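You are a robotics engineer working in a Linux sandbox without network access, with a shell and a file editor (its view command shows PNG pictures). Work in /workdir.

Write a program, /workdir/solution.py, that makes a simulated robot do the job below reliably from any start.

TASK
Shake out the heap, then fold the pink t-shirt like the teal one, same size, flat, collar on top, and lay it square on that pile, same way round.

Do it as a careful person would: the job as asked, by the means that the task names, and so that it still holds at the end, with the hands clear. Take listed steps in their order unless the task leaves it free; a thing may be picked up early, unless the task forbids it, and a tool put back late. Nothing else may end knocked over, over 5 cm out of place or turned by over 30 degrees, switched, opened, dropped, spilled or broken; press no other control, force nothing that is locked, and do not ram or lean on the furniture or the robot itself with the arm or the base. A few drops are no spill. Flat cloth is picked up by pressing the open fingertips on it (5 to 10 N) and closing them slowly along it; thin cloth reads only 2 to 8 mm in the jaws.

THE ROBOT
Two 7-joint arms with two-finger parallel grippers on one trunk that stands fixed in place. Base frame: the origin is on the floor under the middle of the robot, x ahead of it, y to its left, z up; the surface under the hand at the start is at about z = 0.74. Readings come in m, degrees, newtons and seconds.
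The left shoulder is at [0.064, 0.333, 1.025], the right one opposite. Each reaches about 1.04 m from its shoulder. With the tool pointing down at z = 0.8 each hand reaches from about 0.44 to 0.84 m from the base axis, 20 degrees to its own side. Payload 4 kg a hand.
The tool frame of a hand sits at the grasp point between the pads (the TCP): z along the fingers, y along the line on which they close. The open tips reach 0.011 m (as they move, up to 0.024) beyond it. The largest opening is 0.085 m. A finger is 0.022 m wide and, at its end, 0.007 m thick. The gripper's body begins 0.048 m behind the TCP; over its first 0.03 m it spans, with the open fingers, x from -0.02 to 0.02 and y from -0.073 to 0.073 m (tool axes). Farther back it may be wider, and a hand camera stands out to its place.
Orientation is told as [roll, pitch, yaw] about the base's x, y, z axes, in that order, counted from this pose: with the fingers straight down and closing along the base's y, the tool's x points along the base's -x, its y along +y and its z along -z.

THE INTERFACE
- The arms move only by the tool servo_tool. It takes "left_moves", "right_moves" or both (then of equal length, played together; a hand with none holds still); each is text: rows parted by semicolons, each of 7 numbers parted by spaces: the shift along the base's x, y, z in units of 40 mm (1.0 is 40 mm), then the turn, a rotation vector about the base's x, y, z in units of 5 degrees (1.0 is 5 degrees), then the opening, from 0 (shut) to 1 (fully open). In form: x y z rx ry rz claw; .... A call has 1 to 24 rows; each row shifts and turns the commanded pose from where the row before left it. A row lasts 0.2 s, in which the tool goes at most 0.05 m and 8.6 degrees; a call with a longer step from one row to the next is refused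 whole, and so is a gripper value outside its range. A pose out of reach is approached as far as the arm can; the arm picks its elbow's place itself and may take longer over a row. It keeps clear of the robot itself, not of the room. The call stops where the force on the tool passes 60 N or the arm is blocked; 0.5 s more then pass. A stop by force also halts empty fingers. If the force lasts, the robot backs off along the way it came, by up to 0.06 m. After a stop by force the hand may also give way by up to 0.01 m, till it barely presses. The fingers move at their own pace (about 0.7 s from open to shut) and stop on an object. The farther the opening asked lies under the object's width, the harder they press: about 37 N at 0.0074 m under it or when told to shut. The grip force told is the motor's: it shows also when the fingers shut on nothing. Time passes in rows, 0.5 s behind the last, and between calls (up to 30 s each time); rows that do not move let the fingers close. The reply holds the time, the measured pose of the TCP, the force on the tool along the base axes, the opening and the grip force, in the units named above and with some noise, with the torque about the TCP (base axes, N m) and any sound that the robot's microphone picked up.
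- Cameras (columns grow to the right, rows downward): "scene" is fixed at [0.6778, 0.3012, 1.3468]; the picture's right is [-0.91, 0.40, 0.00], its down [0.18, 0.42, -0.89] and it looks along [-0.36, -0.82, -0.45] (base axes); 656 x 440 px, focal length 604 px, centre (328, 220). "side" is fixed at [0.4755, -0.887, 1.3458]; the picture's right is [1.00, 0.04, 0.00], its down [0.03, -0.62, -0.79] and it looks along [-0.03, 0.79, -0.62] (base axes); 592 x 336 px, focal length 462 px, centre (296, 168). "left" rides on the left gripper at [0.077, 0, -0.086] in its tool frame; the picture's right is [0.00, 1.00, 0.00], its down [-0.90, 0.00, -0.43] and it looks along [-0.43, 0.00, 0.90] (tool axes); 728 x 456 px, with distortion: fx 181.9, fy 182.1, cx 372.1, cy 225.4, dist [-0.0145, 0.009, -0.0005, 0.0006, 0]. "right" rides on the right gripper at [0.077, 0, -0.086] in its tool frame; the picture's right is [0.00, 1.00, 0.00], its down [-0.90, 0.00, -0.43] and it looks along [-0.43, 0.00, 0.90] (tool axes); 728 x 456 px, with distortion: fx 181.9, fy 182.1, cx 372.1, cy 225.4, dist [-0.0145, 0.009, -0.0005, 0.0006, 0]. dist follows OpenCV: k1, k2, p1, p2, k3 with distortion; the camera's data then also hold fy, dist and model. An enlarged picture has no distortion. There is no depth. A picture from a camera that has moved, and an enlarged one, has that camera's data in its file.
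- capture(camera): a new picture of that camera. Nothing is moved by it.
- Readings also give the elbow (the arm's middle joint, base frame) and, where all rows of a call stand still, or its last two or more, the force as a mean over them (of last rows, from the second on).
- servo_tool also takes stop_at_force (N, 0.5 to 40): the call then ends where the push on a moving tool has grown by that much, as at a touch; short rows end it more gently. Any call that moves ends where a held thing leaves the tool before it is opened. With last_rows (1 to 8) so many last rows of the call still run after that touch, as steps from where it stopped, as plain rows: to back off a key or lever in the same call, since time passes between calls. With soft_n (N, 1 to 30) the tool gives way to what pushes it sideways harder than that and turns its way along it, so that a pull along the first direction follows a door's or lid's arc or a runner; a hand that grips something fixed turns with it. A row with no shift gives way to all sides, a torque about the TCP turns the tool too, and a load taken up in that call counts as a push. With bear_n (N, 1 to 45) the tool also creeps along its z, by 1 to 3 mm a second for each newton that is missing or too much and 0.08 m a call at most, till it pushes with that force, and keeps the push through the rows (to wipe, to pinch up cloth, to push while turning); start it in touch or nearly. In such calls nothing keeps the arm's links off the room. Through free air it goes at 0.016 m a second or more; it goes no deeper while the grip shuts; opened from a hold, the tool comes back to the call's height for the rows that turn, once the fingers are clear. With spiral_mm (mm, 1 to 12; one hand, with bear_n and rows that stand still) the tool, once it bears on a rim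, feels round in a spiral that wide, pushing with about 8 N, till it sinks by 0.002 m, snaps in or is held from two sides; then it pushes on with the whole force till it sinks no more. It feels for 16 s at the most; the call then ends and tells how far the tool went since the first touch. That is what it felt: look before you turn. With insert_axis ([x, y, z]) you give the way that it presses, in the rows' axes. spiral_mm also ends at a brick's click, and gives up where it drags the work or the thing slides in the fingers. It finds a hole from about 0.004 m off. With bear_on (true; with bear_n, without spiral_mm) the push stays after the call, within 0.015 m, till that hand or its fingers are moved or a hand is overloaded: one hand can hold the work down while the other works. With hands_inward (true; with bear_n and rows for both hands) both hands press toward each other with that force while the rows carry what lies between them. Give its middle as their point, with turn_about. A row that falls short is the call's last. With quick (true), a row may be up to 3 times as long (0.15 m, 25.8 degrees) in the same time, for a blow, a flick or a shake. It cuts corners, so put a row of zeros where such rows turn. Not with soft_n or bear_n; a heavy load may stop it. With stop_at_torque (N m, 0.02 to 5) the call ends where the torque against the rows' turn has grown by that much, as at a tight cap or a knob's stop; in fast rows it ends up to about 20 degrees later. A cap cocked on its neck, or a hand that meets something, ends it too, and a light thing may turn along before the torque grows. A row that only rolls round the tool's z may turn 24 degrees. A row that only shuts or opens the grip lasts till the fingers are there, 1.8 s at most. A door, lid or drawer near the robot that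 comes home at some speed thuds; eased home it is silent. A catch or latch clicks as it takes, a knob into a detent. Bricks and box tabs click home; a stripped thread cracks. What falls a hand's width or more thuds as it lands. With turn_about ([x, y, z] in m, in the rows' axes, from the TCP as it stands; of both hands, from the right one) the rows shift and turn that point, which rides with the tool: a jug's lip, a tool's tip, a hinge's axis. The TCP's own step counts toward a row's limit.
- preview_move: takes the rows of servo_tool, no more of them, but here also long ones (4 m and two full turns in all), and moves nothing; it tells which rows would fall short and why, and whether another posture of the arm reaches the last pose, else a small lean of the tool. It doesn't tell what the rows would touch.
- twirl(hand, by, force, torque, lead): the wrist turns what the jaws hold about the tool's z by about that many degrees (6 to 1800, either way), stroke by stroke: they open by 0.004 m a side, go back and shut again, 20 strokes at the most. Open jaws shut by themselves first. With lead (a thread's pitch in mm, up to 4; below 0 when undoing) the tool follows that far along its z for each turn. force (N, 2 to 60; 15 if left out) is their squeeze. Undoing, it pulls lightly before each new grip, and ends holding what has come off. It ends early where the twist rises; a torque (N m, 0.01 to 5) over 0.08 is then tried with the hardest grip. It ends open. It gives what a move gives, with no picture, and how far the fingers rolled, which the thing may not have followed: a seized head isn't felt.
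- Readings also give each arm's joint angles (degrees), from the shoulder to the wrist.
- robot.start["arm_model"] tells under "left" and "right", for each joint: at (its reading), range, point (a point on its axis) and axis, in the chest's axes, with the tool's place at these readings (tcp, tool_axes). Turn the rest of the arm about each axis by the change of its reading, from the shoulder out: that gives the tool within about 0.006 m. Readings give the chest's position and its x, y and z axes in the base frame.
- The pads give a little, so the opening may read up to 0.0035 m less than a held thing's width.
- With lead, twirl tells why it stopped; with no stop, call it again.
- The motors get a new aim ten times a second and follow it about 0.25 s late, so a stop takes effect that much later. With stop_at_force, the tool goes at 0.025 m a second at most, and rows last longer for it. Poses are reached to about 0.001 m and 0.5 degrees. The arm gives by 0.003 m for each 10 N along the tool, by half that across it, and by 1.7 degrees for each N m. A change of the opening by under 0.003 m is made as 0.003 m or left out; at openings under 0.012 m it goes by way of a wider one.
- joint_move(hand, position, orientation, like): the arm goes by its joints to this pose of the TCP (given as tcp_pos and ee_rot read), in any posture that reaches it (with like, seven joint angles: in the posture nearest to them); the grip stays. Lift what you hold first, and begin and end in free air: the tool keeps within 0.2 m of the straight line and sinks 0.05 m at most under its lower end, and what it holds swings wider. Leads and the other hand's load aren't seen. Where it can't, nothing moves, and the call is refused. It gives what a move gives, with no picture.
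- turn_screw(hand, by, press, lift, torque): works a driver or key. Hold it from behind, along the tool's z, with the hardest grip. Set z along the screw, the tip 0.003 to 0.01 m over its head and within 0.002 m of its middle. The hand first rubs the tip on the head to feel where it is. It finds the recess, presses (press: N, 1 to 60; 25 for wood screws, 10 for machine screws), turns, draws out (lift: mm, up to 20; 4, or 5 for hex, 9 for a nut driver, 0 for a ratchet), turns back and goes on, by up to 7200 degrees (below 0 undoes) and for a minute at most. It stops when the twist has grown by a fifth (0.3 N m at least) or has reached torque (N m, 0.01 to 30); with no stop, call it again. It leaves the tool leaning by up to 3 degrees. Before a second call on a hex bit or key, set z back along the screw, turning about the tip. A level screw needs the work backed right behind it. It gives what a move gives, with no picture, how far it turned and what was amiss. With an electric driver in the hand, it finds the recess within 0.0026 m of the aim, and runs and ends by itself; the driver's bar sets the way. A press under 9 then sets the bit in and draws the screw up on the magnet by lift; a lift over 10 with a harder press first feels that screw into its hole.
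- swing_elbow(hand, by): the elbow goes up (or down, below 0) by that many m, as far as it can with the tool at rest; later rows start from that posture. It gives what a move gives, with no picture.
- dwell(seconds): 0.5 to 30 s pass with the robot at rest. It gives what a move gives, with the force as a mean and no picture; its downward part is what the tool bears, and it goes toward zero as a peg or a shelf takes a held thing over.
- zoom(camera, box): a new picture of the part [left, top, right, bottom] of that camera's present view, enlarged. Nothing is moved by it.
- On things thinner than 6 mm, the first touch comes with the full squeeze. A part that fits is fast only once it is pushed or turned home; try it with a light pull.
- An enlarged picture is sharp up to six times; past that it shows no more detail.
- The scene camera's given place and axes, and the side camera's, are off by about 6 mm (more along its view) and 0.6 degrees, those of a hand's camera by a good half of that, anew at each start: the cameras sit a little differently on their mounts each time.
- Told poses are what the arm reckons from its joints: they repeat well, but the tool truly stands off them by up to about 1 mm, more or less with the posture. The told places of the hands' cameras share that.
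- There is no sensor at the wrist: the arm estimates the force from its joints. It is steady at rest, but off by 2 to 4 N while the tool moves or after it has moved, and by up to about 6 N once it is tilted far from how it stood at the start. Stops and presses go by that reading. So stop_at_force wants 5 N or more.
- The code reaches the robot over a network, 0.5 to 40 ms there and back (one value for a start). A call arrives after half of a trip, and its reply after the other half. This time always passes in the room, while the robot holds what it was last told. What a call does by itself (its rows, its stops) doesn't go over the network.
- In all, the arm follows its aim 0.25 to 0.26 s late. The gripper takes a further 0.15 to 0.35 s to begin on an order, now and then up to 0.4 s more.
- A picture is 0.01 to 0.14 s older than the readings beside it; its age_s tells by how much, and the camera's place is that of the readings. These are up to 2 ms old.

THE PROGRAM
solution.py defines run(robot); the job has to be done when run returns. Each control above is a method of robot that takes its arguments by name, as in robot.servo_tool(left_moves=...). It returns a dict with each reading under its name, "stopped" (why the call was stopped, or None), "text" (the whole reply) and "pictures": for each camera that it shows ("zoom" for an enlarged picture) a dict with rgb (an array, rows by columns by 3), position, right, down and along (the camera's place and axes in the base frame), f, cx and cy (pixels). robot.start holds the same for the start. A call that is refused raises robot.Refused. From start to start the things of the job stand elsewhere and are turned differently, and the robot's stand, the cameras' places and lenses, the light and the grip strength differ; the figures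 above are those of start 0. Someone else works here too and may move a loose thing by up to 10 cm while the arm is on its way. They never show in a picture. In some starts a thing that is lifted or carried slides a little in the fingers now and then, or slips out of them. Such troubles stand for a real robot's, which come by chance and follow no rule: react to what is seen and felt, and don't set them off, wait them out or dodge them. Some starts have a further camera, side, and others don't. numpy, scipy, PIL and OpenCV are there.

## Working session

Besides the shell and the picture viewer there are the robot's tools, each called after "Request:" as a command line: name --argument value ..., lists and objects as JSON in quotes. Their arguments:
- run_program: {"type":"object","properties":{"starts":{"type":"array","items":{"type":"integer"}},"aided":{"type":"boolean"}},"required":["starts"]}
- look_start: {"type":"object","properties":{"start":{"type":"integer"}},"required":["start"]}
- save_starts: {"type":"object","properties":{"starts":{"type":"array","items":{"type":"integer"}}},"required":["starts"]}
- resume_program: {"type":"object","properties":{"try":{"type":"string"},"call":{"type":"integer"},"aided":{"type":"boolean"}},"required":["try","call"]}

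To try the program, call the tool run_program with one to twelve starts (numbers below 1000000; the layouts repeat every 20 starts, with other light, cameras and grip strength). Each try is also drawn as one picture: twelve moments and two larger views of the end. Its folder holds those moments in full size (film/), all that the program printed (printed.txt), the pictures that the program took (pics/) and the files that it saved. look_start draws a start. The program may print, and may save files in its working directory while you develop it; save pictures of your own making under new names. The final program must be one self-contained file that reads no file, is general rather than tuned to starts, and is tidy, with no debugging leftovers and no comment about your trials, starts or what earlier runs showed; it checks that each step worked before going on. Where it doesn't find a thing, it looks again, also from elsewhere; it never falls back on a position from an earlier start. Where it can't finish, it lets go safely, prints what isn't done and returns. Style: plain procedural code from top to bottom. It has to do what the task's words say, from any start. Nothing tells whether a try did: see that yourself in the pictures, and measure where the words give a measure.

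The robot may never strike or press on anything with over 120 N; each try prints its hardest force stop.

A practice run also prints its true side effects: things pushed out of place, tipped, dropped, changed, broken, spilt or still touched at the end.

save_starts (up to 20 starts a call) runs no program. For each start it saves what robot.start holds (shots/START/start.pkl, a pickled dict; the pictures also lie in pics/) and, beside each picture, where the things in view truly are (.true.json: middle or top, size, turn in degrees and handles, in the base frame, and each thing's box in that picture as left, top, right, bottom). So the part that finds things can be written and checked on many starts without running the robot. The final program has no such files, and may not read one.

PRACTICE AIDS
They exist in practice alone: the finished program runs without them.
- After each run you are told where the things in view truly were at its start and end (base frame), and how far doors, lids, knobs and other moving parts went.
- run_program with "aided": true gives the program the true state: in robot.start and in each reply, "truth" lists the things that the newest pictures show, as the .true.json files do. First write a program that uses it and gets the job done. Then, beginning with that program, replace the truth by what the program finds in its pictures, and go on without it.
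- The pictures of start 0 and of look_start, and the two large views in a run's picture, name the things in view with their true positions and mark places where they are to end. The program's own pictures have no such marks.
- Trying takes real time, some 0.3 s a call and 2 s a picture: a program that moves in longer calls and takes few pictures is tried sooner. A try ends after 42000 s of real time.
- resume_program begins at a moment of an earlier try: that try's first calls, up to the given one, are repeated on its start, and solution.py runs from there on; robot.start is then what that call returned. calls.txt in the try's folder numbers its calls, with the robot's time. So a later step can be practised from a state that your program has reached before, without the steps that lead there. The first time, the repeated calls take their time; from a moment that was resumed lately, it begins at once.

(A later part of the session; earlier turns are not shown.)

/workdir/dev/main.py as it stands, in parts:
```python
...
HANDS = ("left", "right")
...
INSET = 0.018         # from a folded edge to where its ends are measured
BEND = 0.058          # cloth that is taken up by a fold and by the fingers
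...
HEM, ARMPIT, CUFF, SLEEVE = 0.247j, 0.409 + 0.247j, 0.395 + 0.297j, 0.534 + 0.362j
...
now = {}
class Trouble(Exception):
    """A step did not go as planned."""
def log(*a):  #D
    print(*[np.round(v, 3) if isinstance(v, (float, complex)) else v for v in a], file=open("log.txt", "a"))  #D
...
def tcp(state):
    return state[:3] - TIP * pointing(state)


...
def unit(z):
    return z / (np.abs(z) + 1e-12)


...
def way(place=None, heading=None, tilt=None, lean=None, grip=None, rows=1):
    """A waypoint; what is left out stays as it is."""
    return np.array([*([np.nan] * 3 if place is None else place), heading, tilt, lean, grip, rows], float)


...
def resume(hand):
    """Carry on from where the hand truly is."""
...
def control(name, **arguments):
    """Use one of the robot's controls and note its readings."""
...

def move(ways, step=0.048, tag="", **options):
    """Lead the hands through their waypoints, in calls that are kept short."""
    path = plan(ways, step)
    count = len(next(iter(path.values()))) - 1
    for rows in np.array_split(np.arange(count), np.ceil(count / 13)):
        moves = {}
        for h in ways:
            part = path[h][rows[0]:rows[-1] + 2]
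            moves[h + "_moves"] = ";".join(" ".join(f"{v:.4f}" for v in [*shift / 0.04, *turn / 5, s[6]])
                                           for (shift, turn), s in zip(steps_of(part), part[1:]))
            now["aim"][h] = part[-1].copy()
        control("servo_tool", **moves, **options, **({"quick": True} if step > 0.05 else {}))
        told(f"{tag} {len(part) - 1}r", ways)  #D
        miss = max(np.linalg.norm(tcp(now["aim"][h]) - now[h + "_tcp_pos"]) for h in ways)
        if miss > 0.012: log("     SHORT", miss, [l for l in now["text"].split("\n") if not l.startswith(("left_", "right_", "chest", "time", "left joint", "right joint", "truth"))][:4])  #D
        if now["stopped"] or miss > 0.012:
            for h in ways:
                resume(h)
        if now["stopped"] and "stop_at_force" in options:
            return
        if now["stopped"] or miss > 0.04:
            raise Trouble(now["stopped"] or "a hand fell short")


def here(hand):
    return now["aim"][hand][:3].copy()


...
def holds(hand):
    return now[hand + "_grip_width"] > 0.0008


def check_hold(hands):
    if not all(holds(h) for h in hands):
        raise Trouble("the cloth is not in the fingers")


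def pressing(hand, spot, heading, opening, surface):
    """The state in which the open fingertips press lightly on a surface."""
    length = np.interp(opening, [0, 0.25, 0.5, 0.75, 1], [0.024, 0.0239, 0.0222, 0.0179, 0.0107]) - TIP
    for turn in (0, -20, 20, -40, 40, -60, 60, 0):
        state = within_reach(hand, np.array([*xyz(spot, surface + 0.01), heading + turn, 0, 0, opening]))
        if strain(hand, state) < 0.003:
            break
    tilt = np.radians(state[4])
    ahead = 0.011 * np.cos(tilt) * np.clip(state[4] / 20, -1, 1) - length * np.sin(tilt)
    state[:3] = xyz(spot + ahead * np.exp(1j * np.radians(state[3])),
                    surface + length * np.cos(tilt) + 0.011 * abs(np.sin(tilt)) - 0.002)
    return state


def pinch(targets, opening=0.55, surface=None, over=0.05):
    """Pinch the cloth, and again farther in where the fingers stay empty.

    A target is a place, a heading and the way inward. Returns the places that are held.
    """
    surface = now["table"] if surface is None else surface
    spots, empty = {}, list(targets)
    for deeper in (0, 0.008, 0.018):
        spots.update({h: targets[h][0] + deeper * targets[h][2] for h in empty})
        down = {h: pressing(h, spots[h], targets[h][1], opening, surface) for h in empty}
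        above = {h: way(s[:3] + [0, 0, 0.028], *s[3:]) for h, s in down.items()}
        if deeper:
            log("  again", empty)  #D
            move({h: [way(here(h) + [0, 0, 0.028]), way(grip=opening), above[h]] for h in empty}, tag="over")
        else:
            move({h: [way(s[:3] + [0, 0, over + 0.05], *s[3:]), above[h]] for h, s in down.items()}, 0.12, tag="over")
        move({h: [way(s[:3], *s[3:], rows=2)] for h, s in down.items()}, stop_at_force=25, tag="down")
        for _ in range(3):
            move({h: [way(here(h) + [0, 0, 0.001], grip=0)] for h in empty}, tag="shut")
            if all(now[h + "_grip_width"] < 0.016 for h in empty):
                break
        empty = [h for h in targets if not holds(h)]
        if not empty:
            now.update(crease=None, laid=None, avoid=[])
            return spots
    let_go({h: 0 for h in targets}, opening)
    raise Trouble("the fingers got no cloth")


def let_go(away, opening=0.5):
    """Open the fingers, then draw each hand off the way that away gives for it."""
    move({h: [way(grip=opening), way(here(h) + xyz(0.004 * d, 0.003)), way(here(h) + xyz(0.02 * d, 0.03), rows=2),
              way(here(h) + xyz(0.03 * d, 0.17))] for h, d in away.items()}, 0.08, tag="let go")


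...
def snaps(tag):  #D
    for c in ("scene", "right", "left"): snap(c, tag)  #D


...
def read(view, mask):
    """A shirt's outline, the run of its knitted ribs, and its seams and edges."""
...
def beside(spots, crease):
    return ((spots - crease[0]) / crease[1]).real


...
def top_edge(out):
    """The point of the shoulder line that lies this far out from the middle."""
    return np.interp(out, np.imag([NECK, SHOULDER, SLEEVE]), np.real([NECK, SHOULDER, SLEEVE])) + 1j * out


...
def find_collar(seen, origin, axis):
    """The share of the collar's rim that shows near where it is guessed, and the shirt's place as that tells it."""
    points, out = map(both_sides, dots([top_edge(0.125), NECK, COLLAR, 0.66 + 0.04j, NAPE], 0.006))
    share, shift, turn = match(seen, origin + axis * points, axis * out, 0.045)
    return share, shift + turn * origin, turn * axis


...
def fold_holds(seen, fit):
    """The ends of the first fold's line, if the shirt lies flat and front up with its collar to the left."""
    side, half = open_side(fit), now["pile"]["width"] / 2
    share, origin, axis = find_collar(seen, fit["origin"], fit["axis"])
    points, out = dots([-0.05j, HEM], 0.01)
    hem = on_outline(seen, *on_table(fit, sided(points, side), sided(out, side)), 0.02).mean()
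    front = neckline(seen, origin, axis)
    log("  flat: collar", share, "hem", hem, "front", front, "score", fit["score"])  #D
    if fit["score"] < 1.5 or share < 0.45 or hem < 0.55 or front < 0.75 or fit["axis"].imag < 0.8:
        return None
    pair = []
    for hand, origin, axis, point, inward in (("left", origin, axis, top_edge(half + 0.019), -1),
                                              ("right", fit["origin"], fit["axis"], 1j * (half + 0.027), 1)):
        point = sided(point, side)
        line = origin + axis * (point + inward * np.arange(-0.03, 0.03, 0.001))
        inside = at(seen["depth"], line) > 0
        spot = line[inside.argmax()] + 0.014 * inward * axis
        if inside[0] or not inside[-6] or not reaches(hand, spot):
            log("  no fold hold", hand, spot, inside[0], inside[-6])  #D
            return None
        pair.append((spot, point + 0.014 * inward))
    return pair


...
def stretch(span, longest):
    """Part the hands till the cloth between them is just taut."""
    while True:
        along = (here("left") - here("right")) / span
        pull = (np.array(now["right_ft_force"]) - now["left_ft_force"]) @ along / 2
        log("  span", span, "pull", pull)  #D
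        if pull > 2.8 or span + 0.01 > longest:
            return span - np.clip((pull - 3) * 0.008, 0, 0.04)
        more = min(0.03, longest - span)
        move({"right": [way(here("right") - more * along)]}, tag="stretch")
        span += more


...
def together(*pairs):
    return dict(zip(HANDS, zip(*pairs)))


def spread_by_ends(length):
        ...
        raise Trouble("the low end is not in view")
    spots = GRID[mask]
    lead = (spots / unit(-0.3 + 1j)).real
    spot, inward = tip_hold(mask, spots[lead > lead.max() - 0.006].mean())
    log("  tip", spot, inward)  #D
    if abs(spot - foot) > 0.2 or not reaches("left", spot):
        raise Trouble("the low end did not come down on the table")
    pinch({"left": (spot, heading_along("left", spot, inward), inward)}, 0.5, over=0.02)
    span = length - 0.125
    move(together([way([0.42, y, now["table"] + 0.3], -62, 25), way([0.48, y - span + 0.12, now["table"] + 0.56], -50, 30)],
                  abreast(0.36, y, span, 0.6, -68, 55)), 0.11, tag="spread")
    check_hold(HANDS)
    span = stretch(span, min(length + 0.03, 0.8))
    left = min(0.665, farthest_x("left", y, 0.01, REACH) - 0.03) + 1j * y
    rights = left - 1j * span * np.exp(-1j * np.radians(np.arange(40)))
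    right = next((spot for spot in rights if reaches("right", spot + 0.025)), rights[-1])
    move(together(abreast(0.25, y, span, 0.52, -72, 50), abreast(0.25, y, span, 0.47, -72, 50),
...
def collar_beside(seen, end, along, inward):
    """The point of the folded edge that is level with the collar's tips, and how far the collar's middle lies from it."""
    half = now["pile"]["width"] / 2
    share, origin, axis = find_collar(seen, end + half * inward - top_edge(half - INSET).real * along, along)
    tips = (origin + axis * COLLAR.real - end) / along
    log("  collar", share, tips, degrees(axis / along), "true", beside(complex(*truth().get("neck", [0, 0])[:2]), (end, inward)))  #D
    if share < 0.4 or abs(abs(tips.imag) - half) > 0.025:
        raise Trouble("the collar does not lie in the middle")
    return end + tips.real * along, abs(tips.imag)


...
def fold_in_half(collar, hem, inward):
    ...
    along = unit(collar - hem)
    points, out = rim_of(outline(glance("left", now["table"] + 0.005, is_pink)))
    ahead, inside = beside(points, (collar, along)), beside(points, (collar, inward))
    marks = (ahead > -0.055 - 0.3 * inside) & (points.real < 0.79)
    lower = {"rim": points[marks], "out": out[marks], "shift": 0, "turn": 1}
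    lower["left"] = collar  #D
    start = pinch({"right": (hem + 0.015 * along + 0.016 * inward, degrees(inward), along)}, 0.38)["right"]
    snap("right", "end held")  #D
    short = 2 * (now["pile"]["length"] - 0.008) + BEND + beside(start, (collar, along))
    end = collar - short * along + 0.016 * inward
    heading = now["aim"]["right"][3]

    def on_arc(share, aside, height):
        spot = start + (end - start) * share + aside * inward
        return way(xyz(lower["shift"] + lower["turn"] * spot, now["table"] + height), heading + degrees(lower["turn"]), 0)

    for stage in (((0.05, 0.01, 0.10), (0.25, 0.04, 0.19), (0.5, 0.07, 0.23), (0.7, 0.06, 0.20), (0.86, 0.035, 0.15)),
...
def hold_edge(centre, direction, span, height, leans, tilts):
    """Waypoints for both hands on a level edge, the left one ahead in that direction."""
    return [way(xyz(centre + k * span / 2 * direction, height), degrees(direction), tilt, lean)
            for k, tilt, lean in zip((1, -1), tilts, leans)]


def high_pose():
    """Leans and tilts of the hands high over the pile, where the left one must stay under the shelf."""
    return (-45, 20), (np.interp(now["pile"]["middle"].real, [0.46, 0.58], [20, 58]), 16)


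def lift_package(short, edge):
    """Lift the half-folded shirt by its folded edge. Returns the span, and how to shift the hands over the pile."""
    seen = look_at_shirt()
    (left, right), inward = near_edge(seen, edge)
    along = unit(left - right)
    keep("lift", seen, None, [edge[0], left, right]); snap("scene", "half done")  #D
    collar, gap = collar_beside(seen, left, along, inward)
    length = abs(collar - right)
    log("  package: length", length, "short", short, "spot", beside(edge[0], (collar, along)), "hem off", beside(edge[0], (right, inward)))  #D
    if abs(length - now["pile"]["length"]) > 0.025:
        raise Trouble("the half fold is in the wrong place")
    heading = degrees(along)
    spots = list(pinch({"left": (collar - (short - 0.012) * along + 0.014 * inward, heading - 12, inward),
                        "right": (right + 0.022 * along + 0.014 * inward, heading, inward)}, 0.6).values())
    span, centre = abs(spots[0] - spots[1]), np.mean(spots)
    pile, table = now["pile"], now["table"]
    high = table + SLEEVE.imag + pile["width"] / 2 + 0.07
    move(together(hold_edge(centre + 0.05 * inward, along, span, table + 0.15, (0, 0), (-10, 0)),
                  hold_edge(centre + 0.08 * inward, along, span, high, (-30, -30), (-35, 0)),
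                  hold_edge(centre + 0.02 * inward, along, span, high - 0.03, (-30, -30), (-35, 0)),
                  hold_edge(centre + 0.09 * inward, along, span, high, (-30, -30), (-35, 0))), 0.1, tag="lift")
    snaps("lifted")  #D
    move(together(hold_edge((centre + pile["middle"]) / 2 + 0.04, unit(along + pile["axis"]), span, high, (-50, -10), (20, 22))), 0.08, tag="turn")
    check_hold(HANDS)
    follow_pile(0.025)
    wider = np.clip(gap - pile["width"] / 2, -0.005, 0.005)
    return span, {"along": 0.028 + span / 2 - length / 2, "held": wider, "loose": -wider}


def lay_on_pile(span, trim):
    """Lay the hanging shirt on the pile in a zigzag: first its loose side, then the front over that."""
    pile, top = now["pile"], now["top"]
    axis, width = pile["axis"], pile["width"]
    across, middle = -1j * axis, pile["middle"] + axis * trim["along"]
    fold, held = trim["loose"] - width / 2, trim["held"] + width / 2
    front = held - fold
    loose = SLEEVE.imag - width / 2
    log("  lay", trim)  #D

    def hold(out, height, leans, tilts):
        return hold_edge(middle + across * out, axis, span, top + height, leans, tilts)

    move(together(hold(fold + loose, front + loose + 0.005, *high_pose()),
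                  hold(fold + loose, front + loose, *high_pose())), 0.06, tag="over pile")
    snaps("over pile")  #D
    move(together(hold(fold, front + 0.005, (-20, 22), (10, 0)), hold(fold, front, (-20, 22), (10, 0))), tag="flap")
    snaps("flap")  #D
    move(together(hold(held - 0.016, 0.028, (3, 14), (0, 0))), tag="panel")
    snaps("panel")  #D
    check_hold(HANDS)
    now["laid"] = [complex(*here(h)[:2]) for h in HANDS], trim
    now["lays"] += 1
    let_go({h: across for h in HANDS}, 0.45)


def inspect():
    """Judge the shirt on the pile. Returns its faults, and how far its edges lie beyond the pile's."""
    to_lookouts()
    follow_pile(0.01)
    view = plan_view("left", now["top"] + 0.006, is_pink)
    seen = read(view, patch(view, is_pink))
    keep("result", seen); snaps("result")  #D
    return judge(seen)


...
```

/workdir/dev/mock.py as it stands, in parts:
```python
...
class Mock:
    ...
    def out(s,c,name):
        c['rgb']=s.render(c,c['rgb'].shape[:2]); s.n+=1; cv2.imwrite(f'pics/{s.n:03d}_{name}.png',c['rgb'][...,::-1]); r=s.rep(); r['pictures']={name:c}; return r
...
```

View /workdir/view/a.png

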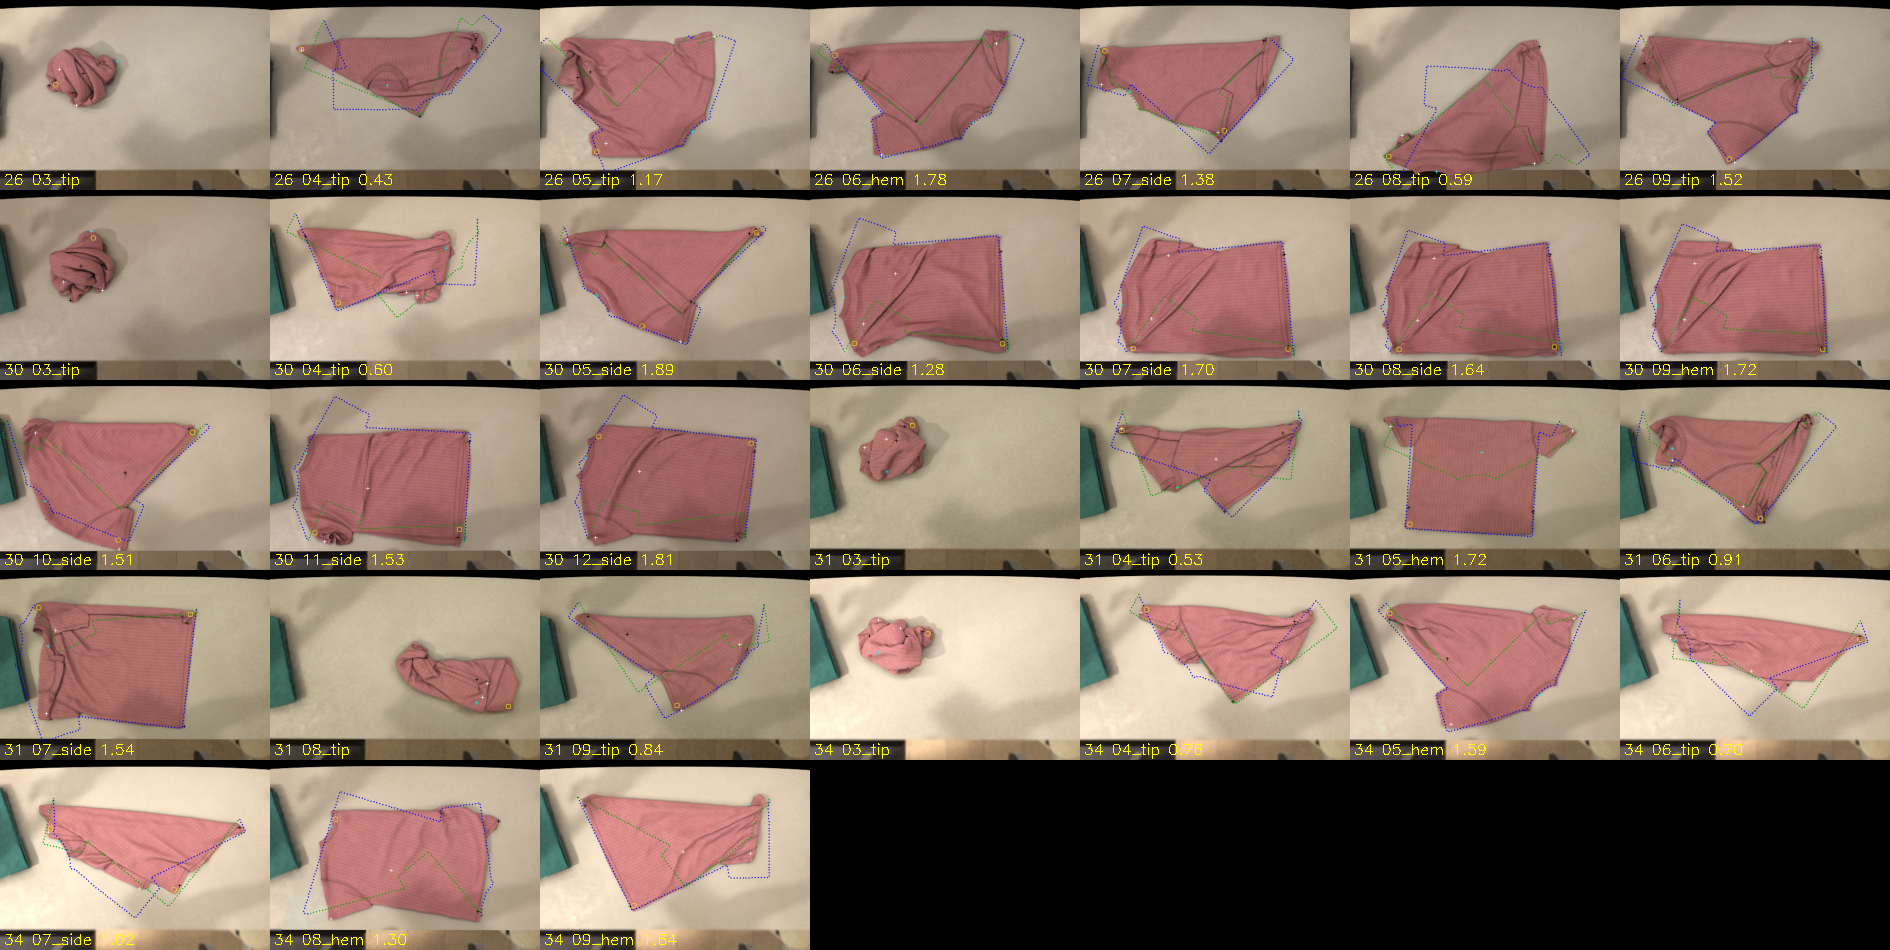

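```bash
cd /workdir; python3 - <<'E'
s=open('dev/main.py').read()
def rep(a,b,n=1):
    global s
    assert s.count(a)==n,(s.count(a),a)
    s=s.replace(a,b)
# 1 move
rep('''        miss = max(np.linalg.norm(tcp(now["aim"][h]) - now[h + "_tcp_pos"]) for h in ways)
        if miss > 0.012: log(''','''        stopped = now["stopped"]
        if not stopped and off_aim(ways) > 0.012:
            log("     LAG", off_aim(ways))  #D
            control("dwell", seconds=0.5)
        miss = off_aim(ways)
        if miss > 0.012: log(''')
rep('''        if now["stopped"] or miss > 0.012:
            for h in ways:
                resume(h)
        if now["stopped"] and "stop_at_force" in options:
            return
        if now["stopped"] or miss > 0.04:
            raise Trouble(now["stopped"] or "a hand fell short")
''','''        if stopped or miss > 0.012:
            for h in ways:
                resume(h)
        if stopped and "stop_at_force" in options:
            return
        if stopped or miss > 0.04:
            raise Trouble(stopped or "a hand fell short")
''')
rep('''def move(ways, step=0.048''','''def off_aim(hands):
    return max(np.linalg.norm(tcp(now["aim"][h]) - now[h + "_tcp_pos"]) for h in hands)


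def move(ways, step=0.048''')
# 2 pinch
rep("surface + length * np.cos(tilt) + 0.011 * abs(np.sin(tilt)) - 0.002)","surface + length * np.cos(tilt) + 0.009 * abs(np.sin(tilt)) - 0.002)")
rep('''    return now[hand + "_grip_width"] > 0.0008''','''    return now[hand + "_grip_width"] > 0.0006''')
rep('''        empty = [h for h in targets if not holds(h)]
        if not empty:''','''        empty = [h for h in targets if not holds(h) or now[h + "_grip_width"] > 0.018]
        if not empty:''')
rep('''"""Pinch the cloth, and again farther in where the fingers stay empty.''','''"""Pinch the cloth, and again farther in where the fingers stay empty or jam on a thick edge.''')
rep('''            move({h: [way(here(h) + [0, 0, 0.028]), way(grip=opening), above[h]] for h in empty}, tag="over")''',
    '''            move({h: [way(grip=opening), way(here(h) + [0, 0, 0.028]), above[h]] for h in empty}, tag="over")''')
# 3 stretch
rep('''    """Part the hands till the cloth between them is just taut."""
    while True:''','''    """Part the hands till the cloth between them is just taut; a weak grip gets less pull."""
    enough = 2.8 if min(now[h + "_gripper_force"] for h in HANDS) > 10 else 1.3
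    while True:''')
rep("if pull > 2.8 or span","if pull > enough or span")
rep("span = length - 0.125","span = length - 0.1")
# 4 G holds
rep("top_edge(half + 0.019), -1),","top_edge(half - 0.003), -1),")
rep("1j * (half + 0.027), 1)):","1j * (half + 0.03), 1)):")
rep('''    half = now["pile"]["width"] / 2
    share, origin, axis = find_collar(seen, end + half * inward - top_edge(half - INSET).real * along, along)''',
'''    due = now["pile"]["width"] / 2 - 0.007
    share, origin, axis = find_collar(seen, end + due * inward - top_edge(due - INSET).real * along, along)''')
rep("abs(abs(tips.imag) - half) > 0.025:","abs(abs(tips.imag) - due) > 0.027:")
rep("return end + tips.real * along, abs(tips.imag)","return end + tips.real * along, abs(tips.imag) - due")
rep('''and how far the collar's middle lies from it."""''','''and how much too far from it the collar lies."""''')
rep('''collar, gap = collar_beside''','''collar, excess = collar_beside''')
# 5 J1, J2
rep('''short = 2 * (now["pile"]["length"] - 0.008) + BEND + beside(start, (collar, along))''','''short = min(2 * (now["pile"]["length"] - 0.011) + BEND + beside(start, (collar, along)), 0.092)''')
rep('''    if abs(length - now["pile"]["length"]) > 0.025:''','''    if not -0.03 < length - now["pile"]["length"] < 0.025:''')
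rep('''    spots = list(pinch({"left": (collar - (short - 0.012) * along + 0.014 * inward, heading - 12, inward),
                        "right": (right + 0.022 * along + 0.014 * inward, heading, inward)}, 0.6).values())''',
'''    spots = list(pinch({"left": (collar - (short - 0.006) * along + 0.019 * inward, heading - 12, inward),
                        "right": (right + 0.022 * along + 0.019 * inward, heading, inward)}, 0.7).values())''')
rep('''    wider = np.clip(gap - pile["width"] / 2, -0.005, 0.005)
    return span, {"along": 0.028 + span / 2 - length / 2, "held": wider, "loose": -wider}''',
'''    return span, {"along": 0.02 + span / 2 - length / 2, "held": np.array([np.clip(excess / 2 - 0.002, -0.008, 0.008), 0]), "loose": np.zeros(2)}''')
rep('''Returns the span, and how to shift the hands over the pile."""''','''Returns the span, and how to trim the hands' way over the pile."""''')
# 6 lay
rep(s[s.index('def lay_on_pile'):s.index('def inspect')],'''def lay_on_pile(span, trim):
    """Lay the hanging shirt on the pile in a zigzag: first its loose side, then the front over that.

    The shirt hangs aslant from the hands, so each of them has its own way across the pile.
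    """
    pile, top = now["pile"], now["top"]
    axis, width = pile["axis"], pile["width"]
    across, middle = -1j * axis, pile["middle"] + axis * trim["along"]
    fold, held = trim["loose"] - width / 2 - [0.015, 0.065], trim["held"] + width / 2 - [0.024, 0.036]
    loose = SLEEVE.imag - width / 2
    log("  lay", trim)  #D

    def hold(out, height, leans, tilts):
        return hold_edge(middle + across * out.mean(), unit(span * axis + (out[0] - out[1]) * across), span, top + height, leans, tilts)

    move(together(hold(fold + loose, width + loose + 0.005, *high_pose()),
                  hold(fold + loose, width + loose, *high_pose())), 0.06, tag="over pile")
    snaps("over pile")  #D
    move(together(hold(fold, width + 0.005, (-20, 22), (10, 0)), hold(fold, width, (-20, 22), (10, 0))), tag="flap")
    snaps("flap")  #D
    move(together(hold(held, 0.028, (3, 14), (0, 0))), tag="panel")
    snaps("panel")  #D
    check_hold(HANDS)
    now["laid"] = [complex(*here(h)[:2]) for h in HANDS], trim
    now["lays"] += 1
    let_go({h: 0 for h in HANDS}, 0.45)


''')
open('dev/main.py','w').write(s)
E
cat dev/t1.py | head -30; cat dev/mock.py
```

```text
import sys,glob,pickle,time; sys.path.insert(0,'/workdir/dev')
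import numpy as np, cv2, util, draw
import main as M
M.log=lambda *a: print(*[np.round(v,3) if isinstance(v,(float,complex)) else v for v in a])
def pile_of(run,which=1):
    f=sorted(glob.glob(run+'/v*_pile.png'))[which]
    v=draw.kept(f)[0]
    M.plan_view=lambda *a,**k: v
    M.keep=lambda *a,**k: None
    M.find_pile()
if __name__=='__main__':
  draw.setup()
  for run in sorted(glob.glob('runs/009_start*')):
    print('=====',run)
    pile_of(run)
    for l in open(run+'/log.txt'):
        if l.startswith('  pile'): print('   old',l.strip()[:260]); break
"""Offline stand-in: arm kinematics, a crude one-layer cloth and a splat renderer."""
import sys,os,pickle,numpy as np,cv2,importlib.util,time
from scipy.spatial.transform import Rotation as Rot
from scipy.spatial import cKDTree
from scipy.ndimage import map_coordinates, distance_transform_edt
sys.path.insert(0,'/workdir/dev')
import kin,json,glob
import main as M
S=0.022
class Cloth:
    def __init__(s,pile):
        s.pile=pile
        v,u=np.meshgrid(np.arange(0,0.70,S),np.arange(-17,18)*S,indexing='ij'); z=v+1j*u
        s.inside=M.at(M.WHOLE,z+M.SHEET)>-0.012; s.idx=np.cumsum(s.inside).reshape(z.shape)-1
        s.near=distance_transform_edt(~s.inside,return_indices=True)[1]; s.z=z
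        s.uv=z[s.inside]; n=len(s.uv); s.sets=[]
        for (a,b),k in (((1,0),1),((0,1),1),((1,1),.15),((1,-1),.15),((2,0),.02),((0,2),.02)):
            I,J=np.nonzero(s.inside); ok=(I+a<z.shape[0])&(J+b<z.shape[1])&(J+b>=0); I,J=I[ok],J[ok]; ok=s.inside[I+a,J+b]; I,J=I[ok],J[ok]
            for par in (0,1):
                m=((I//a if a else J//b)%2)==par
                s.sets.append((s.idx[I[m],J[m]],s.idx[I[m]+a,J[m]+b],S*np.hypot(a,b),k))
        s.x=np.zeros((n,3)); s.v=np.zeros((n,3)); s.stamp=np.zeros(n); s.t=0; s.held={}
        v,u=np.meshgrid(np.arange(0,0.68,0.0014),np.arange(-.37,.37,0.0014),indexing='ij'); d=v+1j*u; dep=M.at(M.WHOLE,d+M.SHEET); s.d=d[dep>0]; dep=dep[dep>0]
        sh=1+0.035*np.cos(2*np.pi*s.d.imag/0.0127); sh*=1-0.15*np.exp(-((s.d.real-0.015)/0.0015)**2); sh*=1-0.3*(dep<0.002)
        s.shade=[sh*(1-0.2*np.exp(-((0.657-k+8*s.d.imag**2*(k>.05)-s.d.real)/0.002)**2)*(abs(s.d.imag)<0.09)) for k in (0.075,0.022)]
    def floor(s,x):
        l=(x[:,0]+1j*x[:,1]-s.pile[0])/s.pile[1]
        return 0.742+0.039*np.clip(np.minimum(.186-abs(l.real),.143-abs(l.imag))/0.01+0.5,0,1)
    def step(s,dt,pins):
        s.t+=dt; s.v[:,2]-=9.8*dt; s.v*=1-2.5*dt; p=s.x+s.v*dt; w=np.ones(len(p))
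        for i,q in pins: p[i]=q; w[i]=0
        fl=s.floor(s.x); lam=np.zeros(len(p)); ft=np.zeros((len(p),2))
        for it in range(3):
            for a,b,L,k in s.sets:
                d=p[b]-p[a]; l=np.sqrt((d*d).sum(1))+1e-9; c=(l-L)/l*k*np.where(l<L,0.3,1)/(w[a]+w[b]+1e-9); d*=c[:,None]
                p[a]+=d*w[a,None]; p[b]-=d*w[b,None]
            pen=np.maximum(fl-p[:,2],0)*w; p[:,2]+=np.minimum(pen,0.003); lam+=np.minimum(pen,9.8*dt*dt*3)
            want=ft+(s.x-p)[:,:2]; l=np.linalg.norm(want,axis=1)+1e-12; new=want*np.minimum(1,0.7*lam/l)[:,None]; p[:,:2]+=(new-ft)*w[:,None]; ft=new
        s.v=(p-s.x)/dt; s.x=p; s.stamp=np.where(p[:,2]>fl+0.012,s.t,s.stamp)
    def dense(s):
        G=s.x[s.idx[tuple(s.near)]]; ij=[s.d.real/S,s.d.imag/S+17]
        du=np.gradient(G,axis=0),np.gradient(G,axis=1); N=np.cross(*du); N/=np.linalg.norm(N,axis=2,keepdims=True)+1e-9
        f=lambda A:map_coordinates(A,ij,order=1,mode='nearest')
        return np.stack([f(G[...,k]) for k in range(3)],1),np.stack([f(N[...,k]) for k in range(3)],1),f(s.stamp[s.idx[tuple(s.near)]])
def segdist(a,b,c,d):
    t=np.linspace(0,1,12)[:,None]; return np.linalg.norm((a+t*(b-a))[:,None]-(c+t*(d-c)),axis=2).min()
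class Mock:
    class Refused(Exception): pass
    def __init__(s,k,mode):
        s.start=pickle.load(open(f'/workdir/shots/{k}/start.pkl','rb')); s.st=dict(s.start)
        for f in glob.glob(f'/workdir/shots/{k}/pics/*.true.json'):
            t=json.load(open(f)); t=t['things'] if isinstance(t,dict) else t
            for x in t:
                if 'teal' in x['name']: pile=(complex(*x['centre'][:2]),np.exp(1j*np.radians(x['yaw']+90)))
        print('pile',pile); s.c=c=Cloth(pile); rng=np.random.default_rng(k)
        if mode=='heap': z=0.56-0.43j+(c.uv-.34)*np.exp(6j*rng.random())*.3; c.x=np.c_[z.real,z.imag,0.78+0.03*np.sin(c.uv.real*30)*np.cos(c.uv.imag*25)]
        else:
            ax=1j if 'L' in mode else -1j; z=0.44-0.60j+(c.uv-.34)*ax; over=z.real<0.25; z=np.where(over,0.5-z.real+1j*z.imag,z); c.x=np.c_[z.real,z.imag,np.full(len(z),.742)]; c.stamp=-1.*over
        for _ in range(150): c.step(0.005,[])
        s.p={h:np.array(s.start[h+'_tcp_pos']) for h in('left','right')}; s.R={h:Rot.identity() for h in s.p}; s.q={h:np.array(s.start[h+'_joint angles']) for h in s.p}; s.g={h:1 for h in s.p}; s.t=0; s.n=0; s.film=[]; s.F=0; s.awake=0
    def rep(s,stopped=None):
        r={'stopped':stopped,'text':'','time':s.t,'truth':[],'pictures':{}}; F={h:np.zeros(3) for h in s.p}
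        if len(s.c.held)==2:
            a,b=[s.c.uv[s.c.held[h][0]] for h in s.p]; d=s.p['left']-s.p['right']; d=s.tip('left')-s.tip('right'); e=max(0,np.linalg.norm(d)-abs(a.mean()-b.mean()))*120; F['right']=d/np.linalg.norm(d)*e; F['left']=-F['right']
        for h in s.p:
            r.update({h+'_tcp_pos':s.p[h].round(4),h+'_ee_rot':s.R[h].as_euler('xyz',degrees=True).round(2).tolist(),h+'_ft_force':F[h].round(1),h+'_grip_width':.005 if h in s.c.held else s.g[h]*.085,h+'_gripper_force':0,h+'_joint angles':s.q[h].tolist()})
        return r
    def tip(s,h): return s.p[h]+s.R[h].apply([0,0,-0.02])
    def solve(s,h):
        R=s.R[h].as_matrix()@kin.R0; q=s.q[h].astype(float).copy(); rg=np.array(s.st['arm_model'][h]['range'])
        for _ in range(60):
            t,r,P,A=kin.fk(h,q,s.st); e=np.r_[s.p[h]-t,0.3*Rot.from_matrix(R@r.T).as_rotvec()]
            if np.linalg.norm(e)<3e-4: break
            J=np.r_[np.cross(A,t-P).T,0.3*A.T]; dq=np.degrees(J.T@np.linalg.solve(J@J.T+1e-3*np.eye(6),e)); q=np.clip(q+dq*min(1,5/abs(dq).max()),rg[:,0]+2,rg[:,1]-2)
        dq=abs(q-s.q[h]).max(); s.q[h]=q
        if np.linalg.norm(e)>2e-3 or (np.minimum(q-rg[:,0],rg[:,1]-q)<2.5).any(): s.warn(f'IK {h} {np.linalg.norm(e):.3f} {s.p[h].round(2)} {q.round()}')
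        if q[1]<3: s.warn(f'UPR {h} {s.p[h].round(2)} {q.round()}')
        return dq
    def warn(s,m):
        if m[:7] not in s.warned: print(f'  t={s.t:.0f}',m); M_log('   WARN',m)
        s.warned.add(m[:7])
    def links(s,h):
        t,r,P,A=kin.fk(h,s.q[h],s.st); cam=t+r@[.077,0,-.086]
        return [(P[1],P[3],.055),(P[3],P[5],.05),(P[5],t-r[:,2]*.09,.045),(t-r[:,2]*.07-r[:,1]*.04,t-r[:,2]*.07+r[:,1]*.04,.025),(cam,cam,.02),(t-r[:,2]*.05,t,.02)]
    def joint_move(s,hand,position,orientation,like=None):
        s.warned=set(); s.p[hand]=np.array(position); s.R[hand]=Rot.from_euler('xyz',orientation,degrees=True)
        if like: s.q[hand]=np.array(like)
        s.solve(hand); s.t+=2; return s.rep()
    def sim(s,T,old):
        c=s.c
        if not c.held and s.awake<=0: return
        s.awake=0.6 if c.held else s.awake-T; n=int(T/0.004)
        for k in range(n):
            f=(k+1)/n; c.step(0.004,[(i,(1-f)*(old[h][0]+old[h][1].apply(o))+f*(s.p[h]+s.R[h].apply(o))) for h,(i,o) in c.held.items()])
    def servo_tool(s,left_moves=None,right_moves=None,quick=False,stop_at_force=None,**kw):
        s.warned=set(); Ms={h:np.array([[float(v) for v in r.split()] for r in m.split(';')]) for h,m in(('left',left_moves),('right',right_moves)) if m}; c=s.c
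        for i in range(len(next(iter(Ms.values())))):
            dq=0; old={h:(s.p[h],s.R[h]) for h in s.p}
            for h,m in Ms.items():
                assert len(m)<=24 and np.linalg.norm(m[i,:3])*.04<=(.15 if quick else .05) and np.linalg.norm(m[i,3:6])*5<=(25.8 if quick else 8.6) and 0<=m[i,6]<=1
                if m[i,6]==0 and s.g[h]>0:
                    tp=s.tip(h); l=s.R[h].inv().apply(c.x-tp); k=np.nonzero((abs(l[:,0])<0.016)&(abs(l[:,1])<s.g[h]*.0425)&(abs(l[:,2])<0.05))[0]
                    if len(k): c.held[h]=(k,l[k]*[1,.3,.3]+[0,0,-.02]-l[k].mean(0)*[0,0,.3])
                elif m[i,6]>0: c.held.pop(h,None)
                s.p[h]=s.p[h]+m[i,:3]*.04; s.R[h]=Rot.from_rotvec(m[i,3:6]*5,degrees=True)*s.R[h]; s.g[h]=m[i,6]; dq=max(dq,s.solve(h))
                if stop_at_force and stop_at_force<20 and s.p[h][2]-0.024<c.floor(s.p[h][None])[0]-0.001: return s.rep('force')
            L={h:s.links(h) for h in s.p}; gap,ia,ib=min((segdist(a[0],a[1],b[0],b[1])-a[2]-b[2],ia,ib) for ia,a in enumerate(L['left']) for ib,b in enumerate(L['right']))
            if gap<0.035: s.warn(f'GAP {gap:.3f} {ia}{ib} {s.p["left"].round(2)} {s.p["right"].round(2)}')
            for h in Ms:
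                for a,b,r in L[h]:
                    for q in (a,b,(a+b)/2):
                        if q[0]+r>0.655 and q[2]+r>1.41: s.warn(f'SHELF {h} {q.round(2)}')
                        if q[0]>0.19 and r!=.02 and q[2]-r<c.floor(q[None])[0]: s.warn(f'LOW {h} {q.round(3)}')
            T=max(.2,dq/60); s.t+=T; s.sim(T,old)
            if c.held and i%4==3: s.shot()
        s.t+=.5; s.sim(.5,{h:(s.p[h],s.R[h]) for h in s.p})
        if s.awake>0: s.shot()
        return s.rep()
    def shot(s):
        if s.n<int(os.environ.get('FROM',0)): return
        e=np.array([1.15,0.15,1.45]); a=np.array([.5,-.35,.9])-e; a/=np.linalg.norm(a); r=np.cross(a,[0,0,1]); r/=np.linalg.norm(r)
        im=s.render(dict(position=e,along=a,right=r,down=np.cross(a,r),f=200,cx=130,cy=100),(200,260),True); cv2.putText(im,f'{s.t:.0f}',(2,12),0,.4,(0,0,0)); s.film.append(im)
    def render(s,c,shape,arms=False):
        k=min(1,330/c['f']); c=dict(c); c.update({n:c[n]*k for n in('f','fy','cx','cy') if n in c}); H,W=int(shape[0]*k),int(shape[1]*k)
        im=np.full((H,W,3),170,np.uint8); m,ax=s.c.pile; rim=M.dots(list(m+ax*np.array([.145+.143j,.165+.09j,.18+.077j,.162,.18-.077j,.165-.09j,.145-.143j,-.18-.143j,-.18+.143j,.145+.143j])))[0]
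        uv=M.project(c,np.c_[rim.real,rim.imag,np.full(len(rim),.763)]); uv=uv[(uv!=-9).all(1)]
        if len(uv)>2: cv2.fillPoly(im,[np.round(np.clip(uv,-3e3,3e3)*16).astype(np.int32)],(50,110,115),shift=4)
        P,N,st=s.c.dense(); uv=np.round(M.project(c,P)).astype(int); front=((c['position']-P)*N).sum(1)>0
        col=(np.where(front,*s.c.shade)*(0.6+0.4*abs(N[:,2])))[:,None]*np.where((front|(not arms))[:,None],[190,100,105],[120,100,190])
        o=np.argsort(np.round(P[:,2]/0.01)*1e3+st); o=o[((uv[o]>=0)&(uv[o]<[W,H])).all(1)]; im[uv[o,1],uv[o,0]]=col[o]
        if arms:
            for h in s.p:
                for a,b,r in s.links(h): cv2.line(im,*[tuple(int(v) for v in M.project(c,q)) for q in(a,b)],(30,30,30),1)
        return cv2.resize(im,shape[::-1]) if k<1 else im
    def dwell(s,seconds): s.t+=seconds+.5; s.sim(.5,{h:(s.p[h],s.R[h]) for h in s.p}); return s.rep()
    def cam(s,camera):
        c=dict(s.start['pictures'][camera])
        if camera in s.p:
            R=s.R[camera].as_matrix()@kin.R0
            c.update(position=s.p[camera]+R@[.077,0,-.086],right=R@[0,1,0],down=R@[-.9027,0,-.4303],along=R@[-.4303,0,.9027])
        return c
    def out(s,c,name):
        c['rgb']=s.render(c,c['rgb'].shape[:2]); s.n+=1; cv2.imwrite(f'pics/{s.n:03d}_{name}.png',c['rgb'][...,::-1]); r=s.rep(); r['pictures']={name:c}; return r
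    def capture(s,camera): return s.out(s.cam(camera),camera)
    def zoom(s,camera,box):
        c=s.cam(camera); k=min(728/(box[2]-box[0]),456/(box[3]-box[1])); c.pop('fy',None); c['dist']=None
        c.update(f=c['f']*k,cx=(c['cx']-box[0])*k,cy=(c['cy']-box[1])*k,rgb=np.zeros((int((box[3]-box[1])*k),int((box[2]-box[0])*k),3))); return s.out(c,'zoom')
M_log=M.log
if __name__=='__main__':
    k=int(sys.argv[1]); mode=sys.argv[2]; d=f'/tmp/mock/{mode}_start{k}'; os.system(f'rm -rf {d}; mkdir -p {d}/pics'); os.chdir(d)
    r=Mock(k,mode)
    if mode!='heap':
        first=[1]; of=M.open_further
        def further():
            if first: M.now["crease"]=(0.25-0.3j,1+0j); first.pop()
            return of()
        M.open_further=further
    LIM=float(os.environ.get('LIM',400))
    def late(x):
        if r.t>LIM: raise TimeoutError('late')
    M.late=late
    if os.environ.get('FORCE'):
        cb=M.collar_beside
        def collar_beside(seen,end,along,inward):
            try: return cb(seen,end,along,inward)
            except M.Trouble: return end+0.025*along,0.143
        M.collar_beside=collar_beside
        jd=M.judge; cnt=[0]
        def judge(seen):
            f,b=jd(seen); cnt[0]+=1
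            return (["it is not square on the pile"] if cnt[0]==1 else ["it is creased"]),b
        M.judge=judge
    if os.environ.get('SLIP'):
        ch=M.check_hold; n=[0]
        def check(hands):
            n[0]+=1
            if str(n[0]) in os.environ['SLIP'].split(','): r.c.held.pop(hands[0],None); M.now.update(r.rep()); M.log('SLIP')
            ch(hands)
        M.check_hold=check
    calls=[]
    for name in ('servo_tool','joint_move'):
        def wrap(f,name):
            def g(**kw):
                out=f(**kw); calls.append((name,kw,{h:(r.p[h].copy(),r.R[h]) for h in r.p})); return out
            return g
        setattr(r,name,wrap(getattr(r,name),name))
    t=time.time(); M.run(r); pickle.dump(calls,open('calls.pkl','wb')); print('T',r.t,'real',time.time()-t)
    import util; f=r.film[-int(os.environ.get('LAST',48)):]; util.save(f'{d}/film.png',util.tile(f,8))
```

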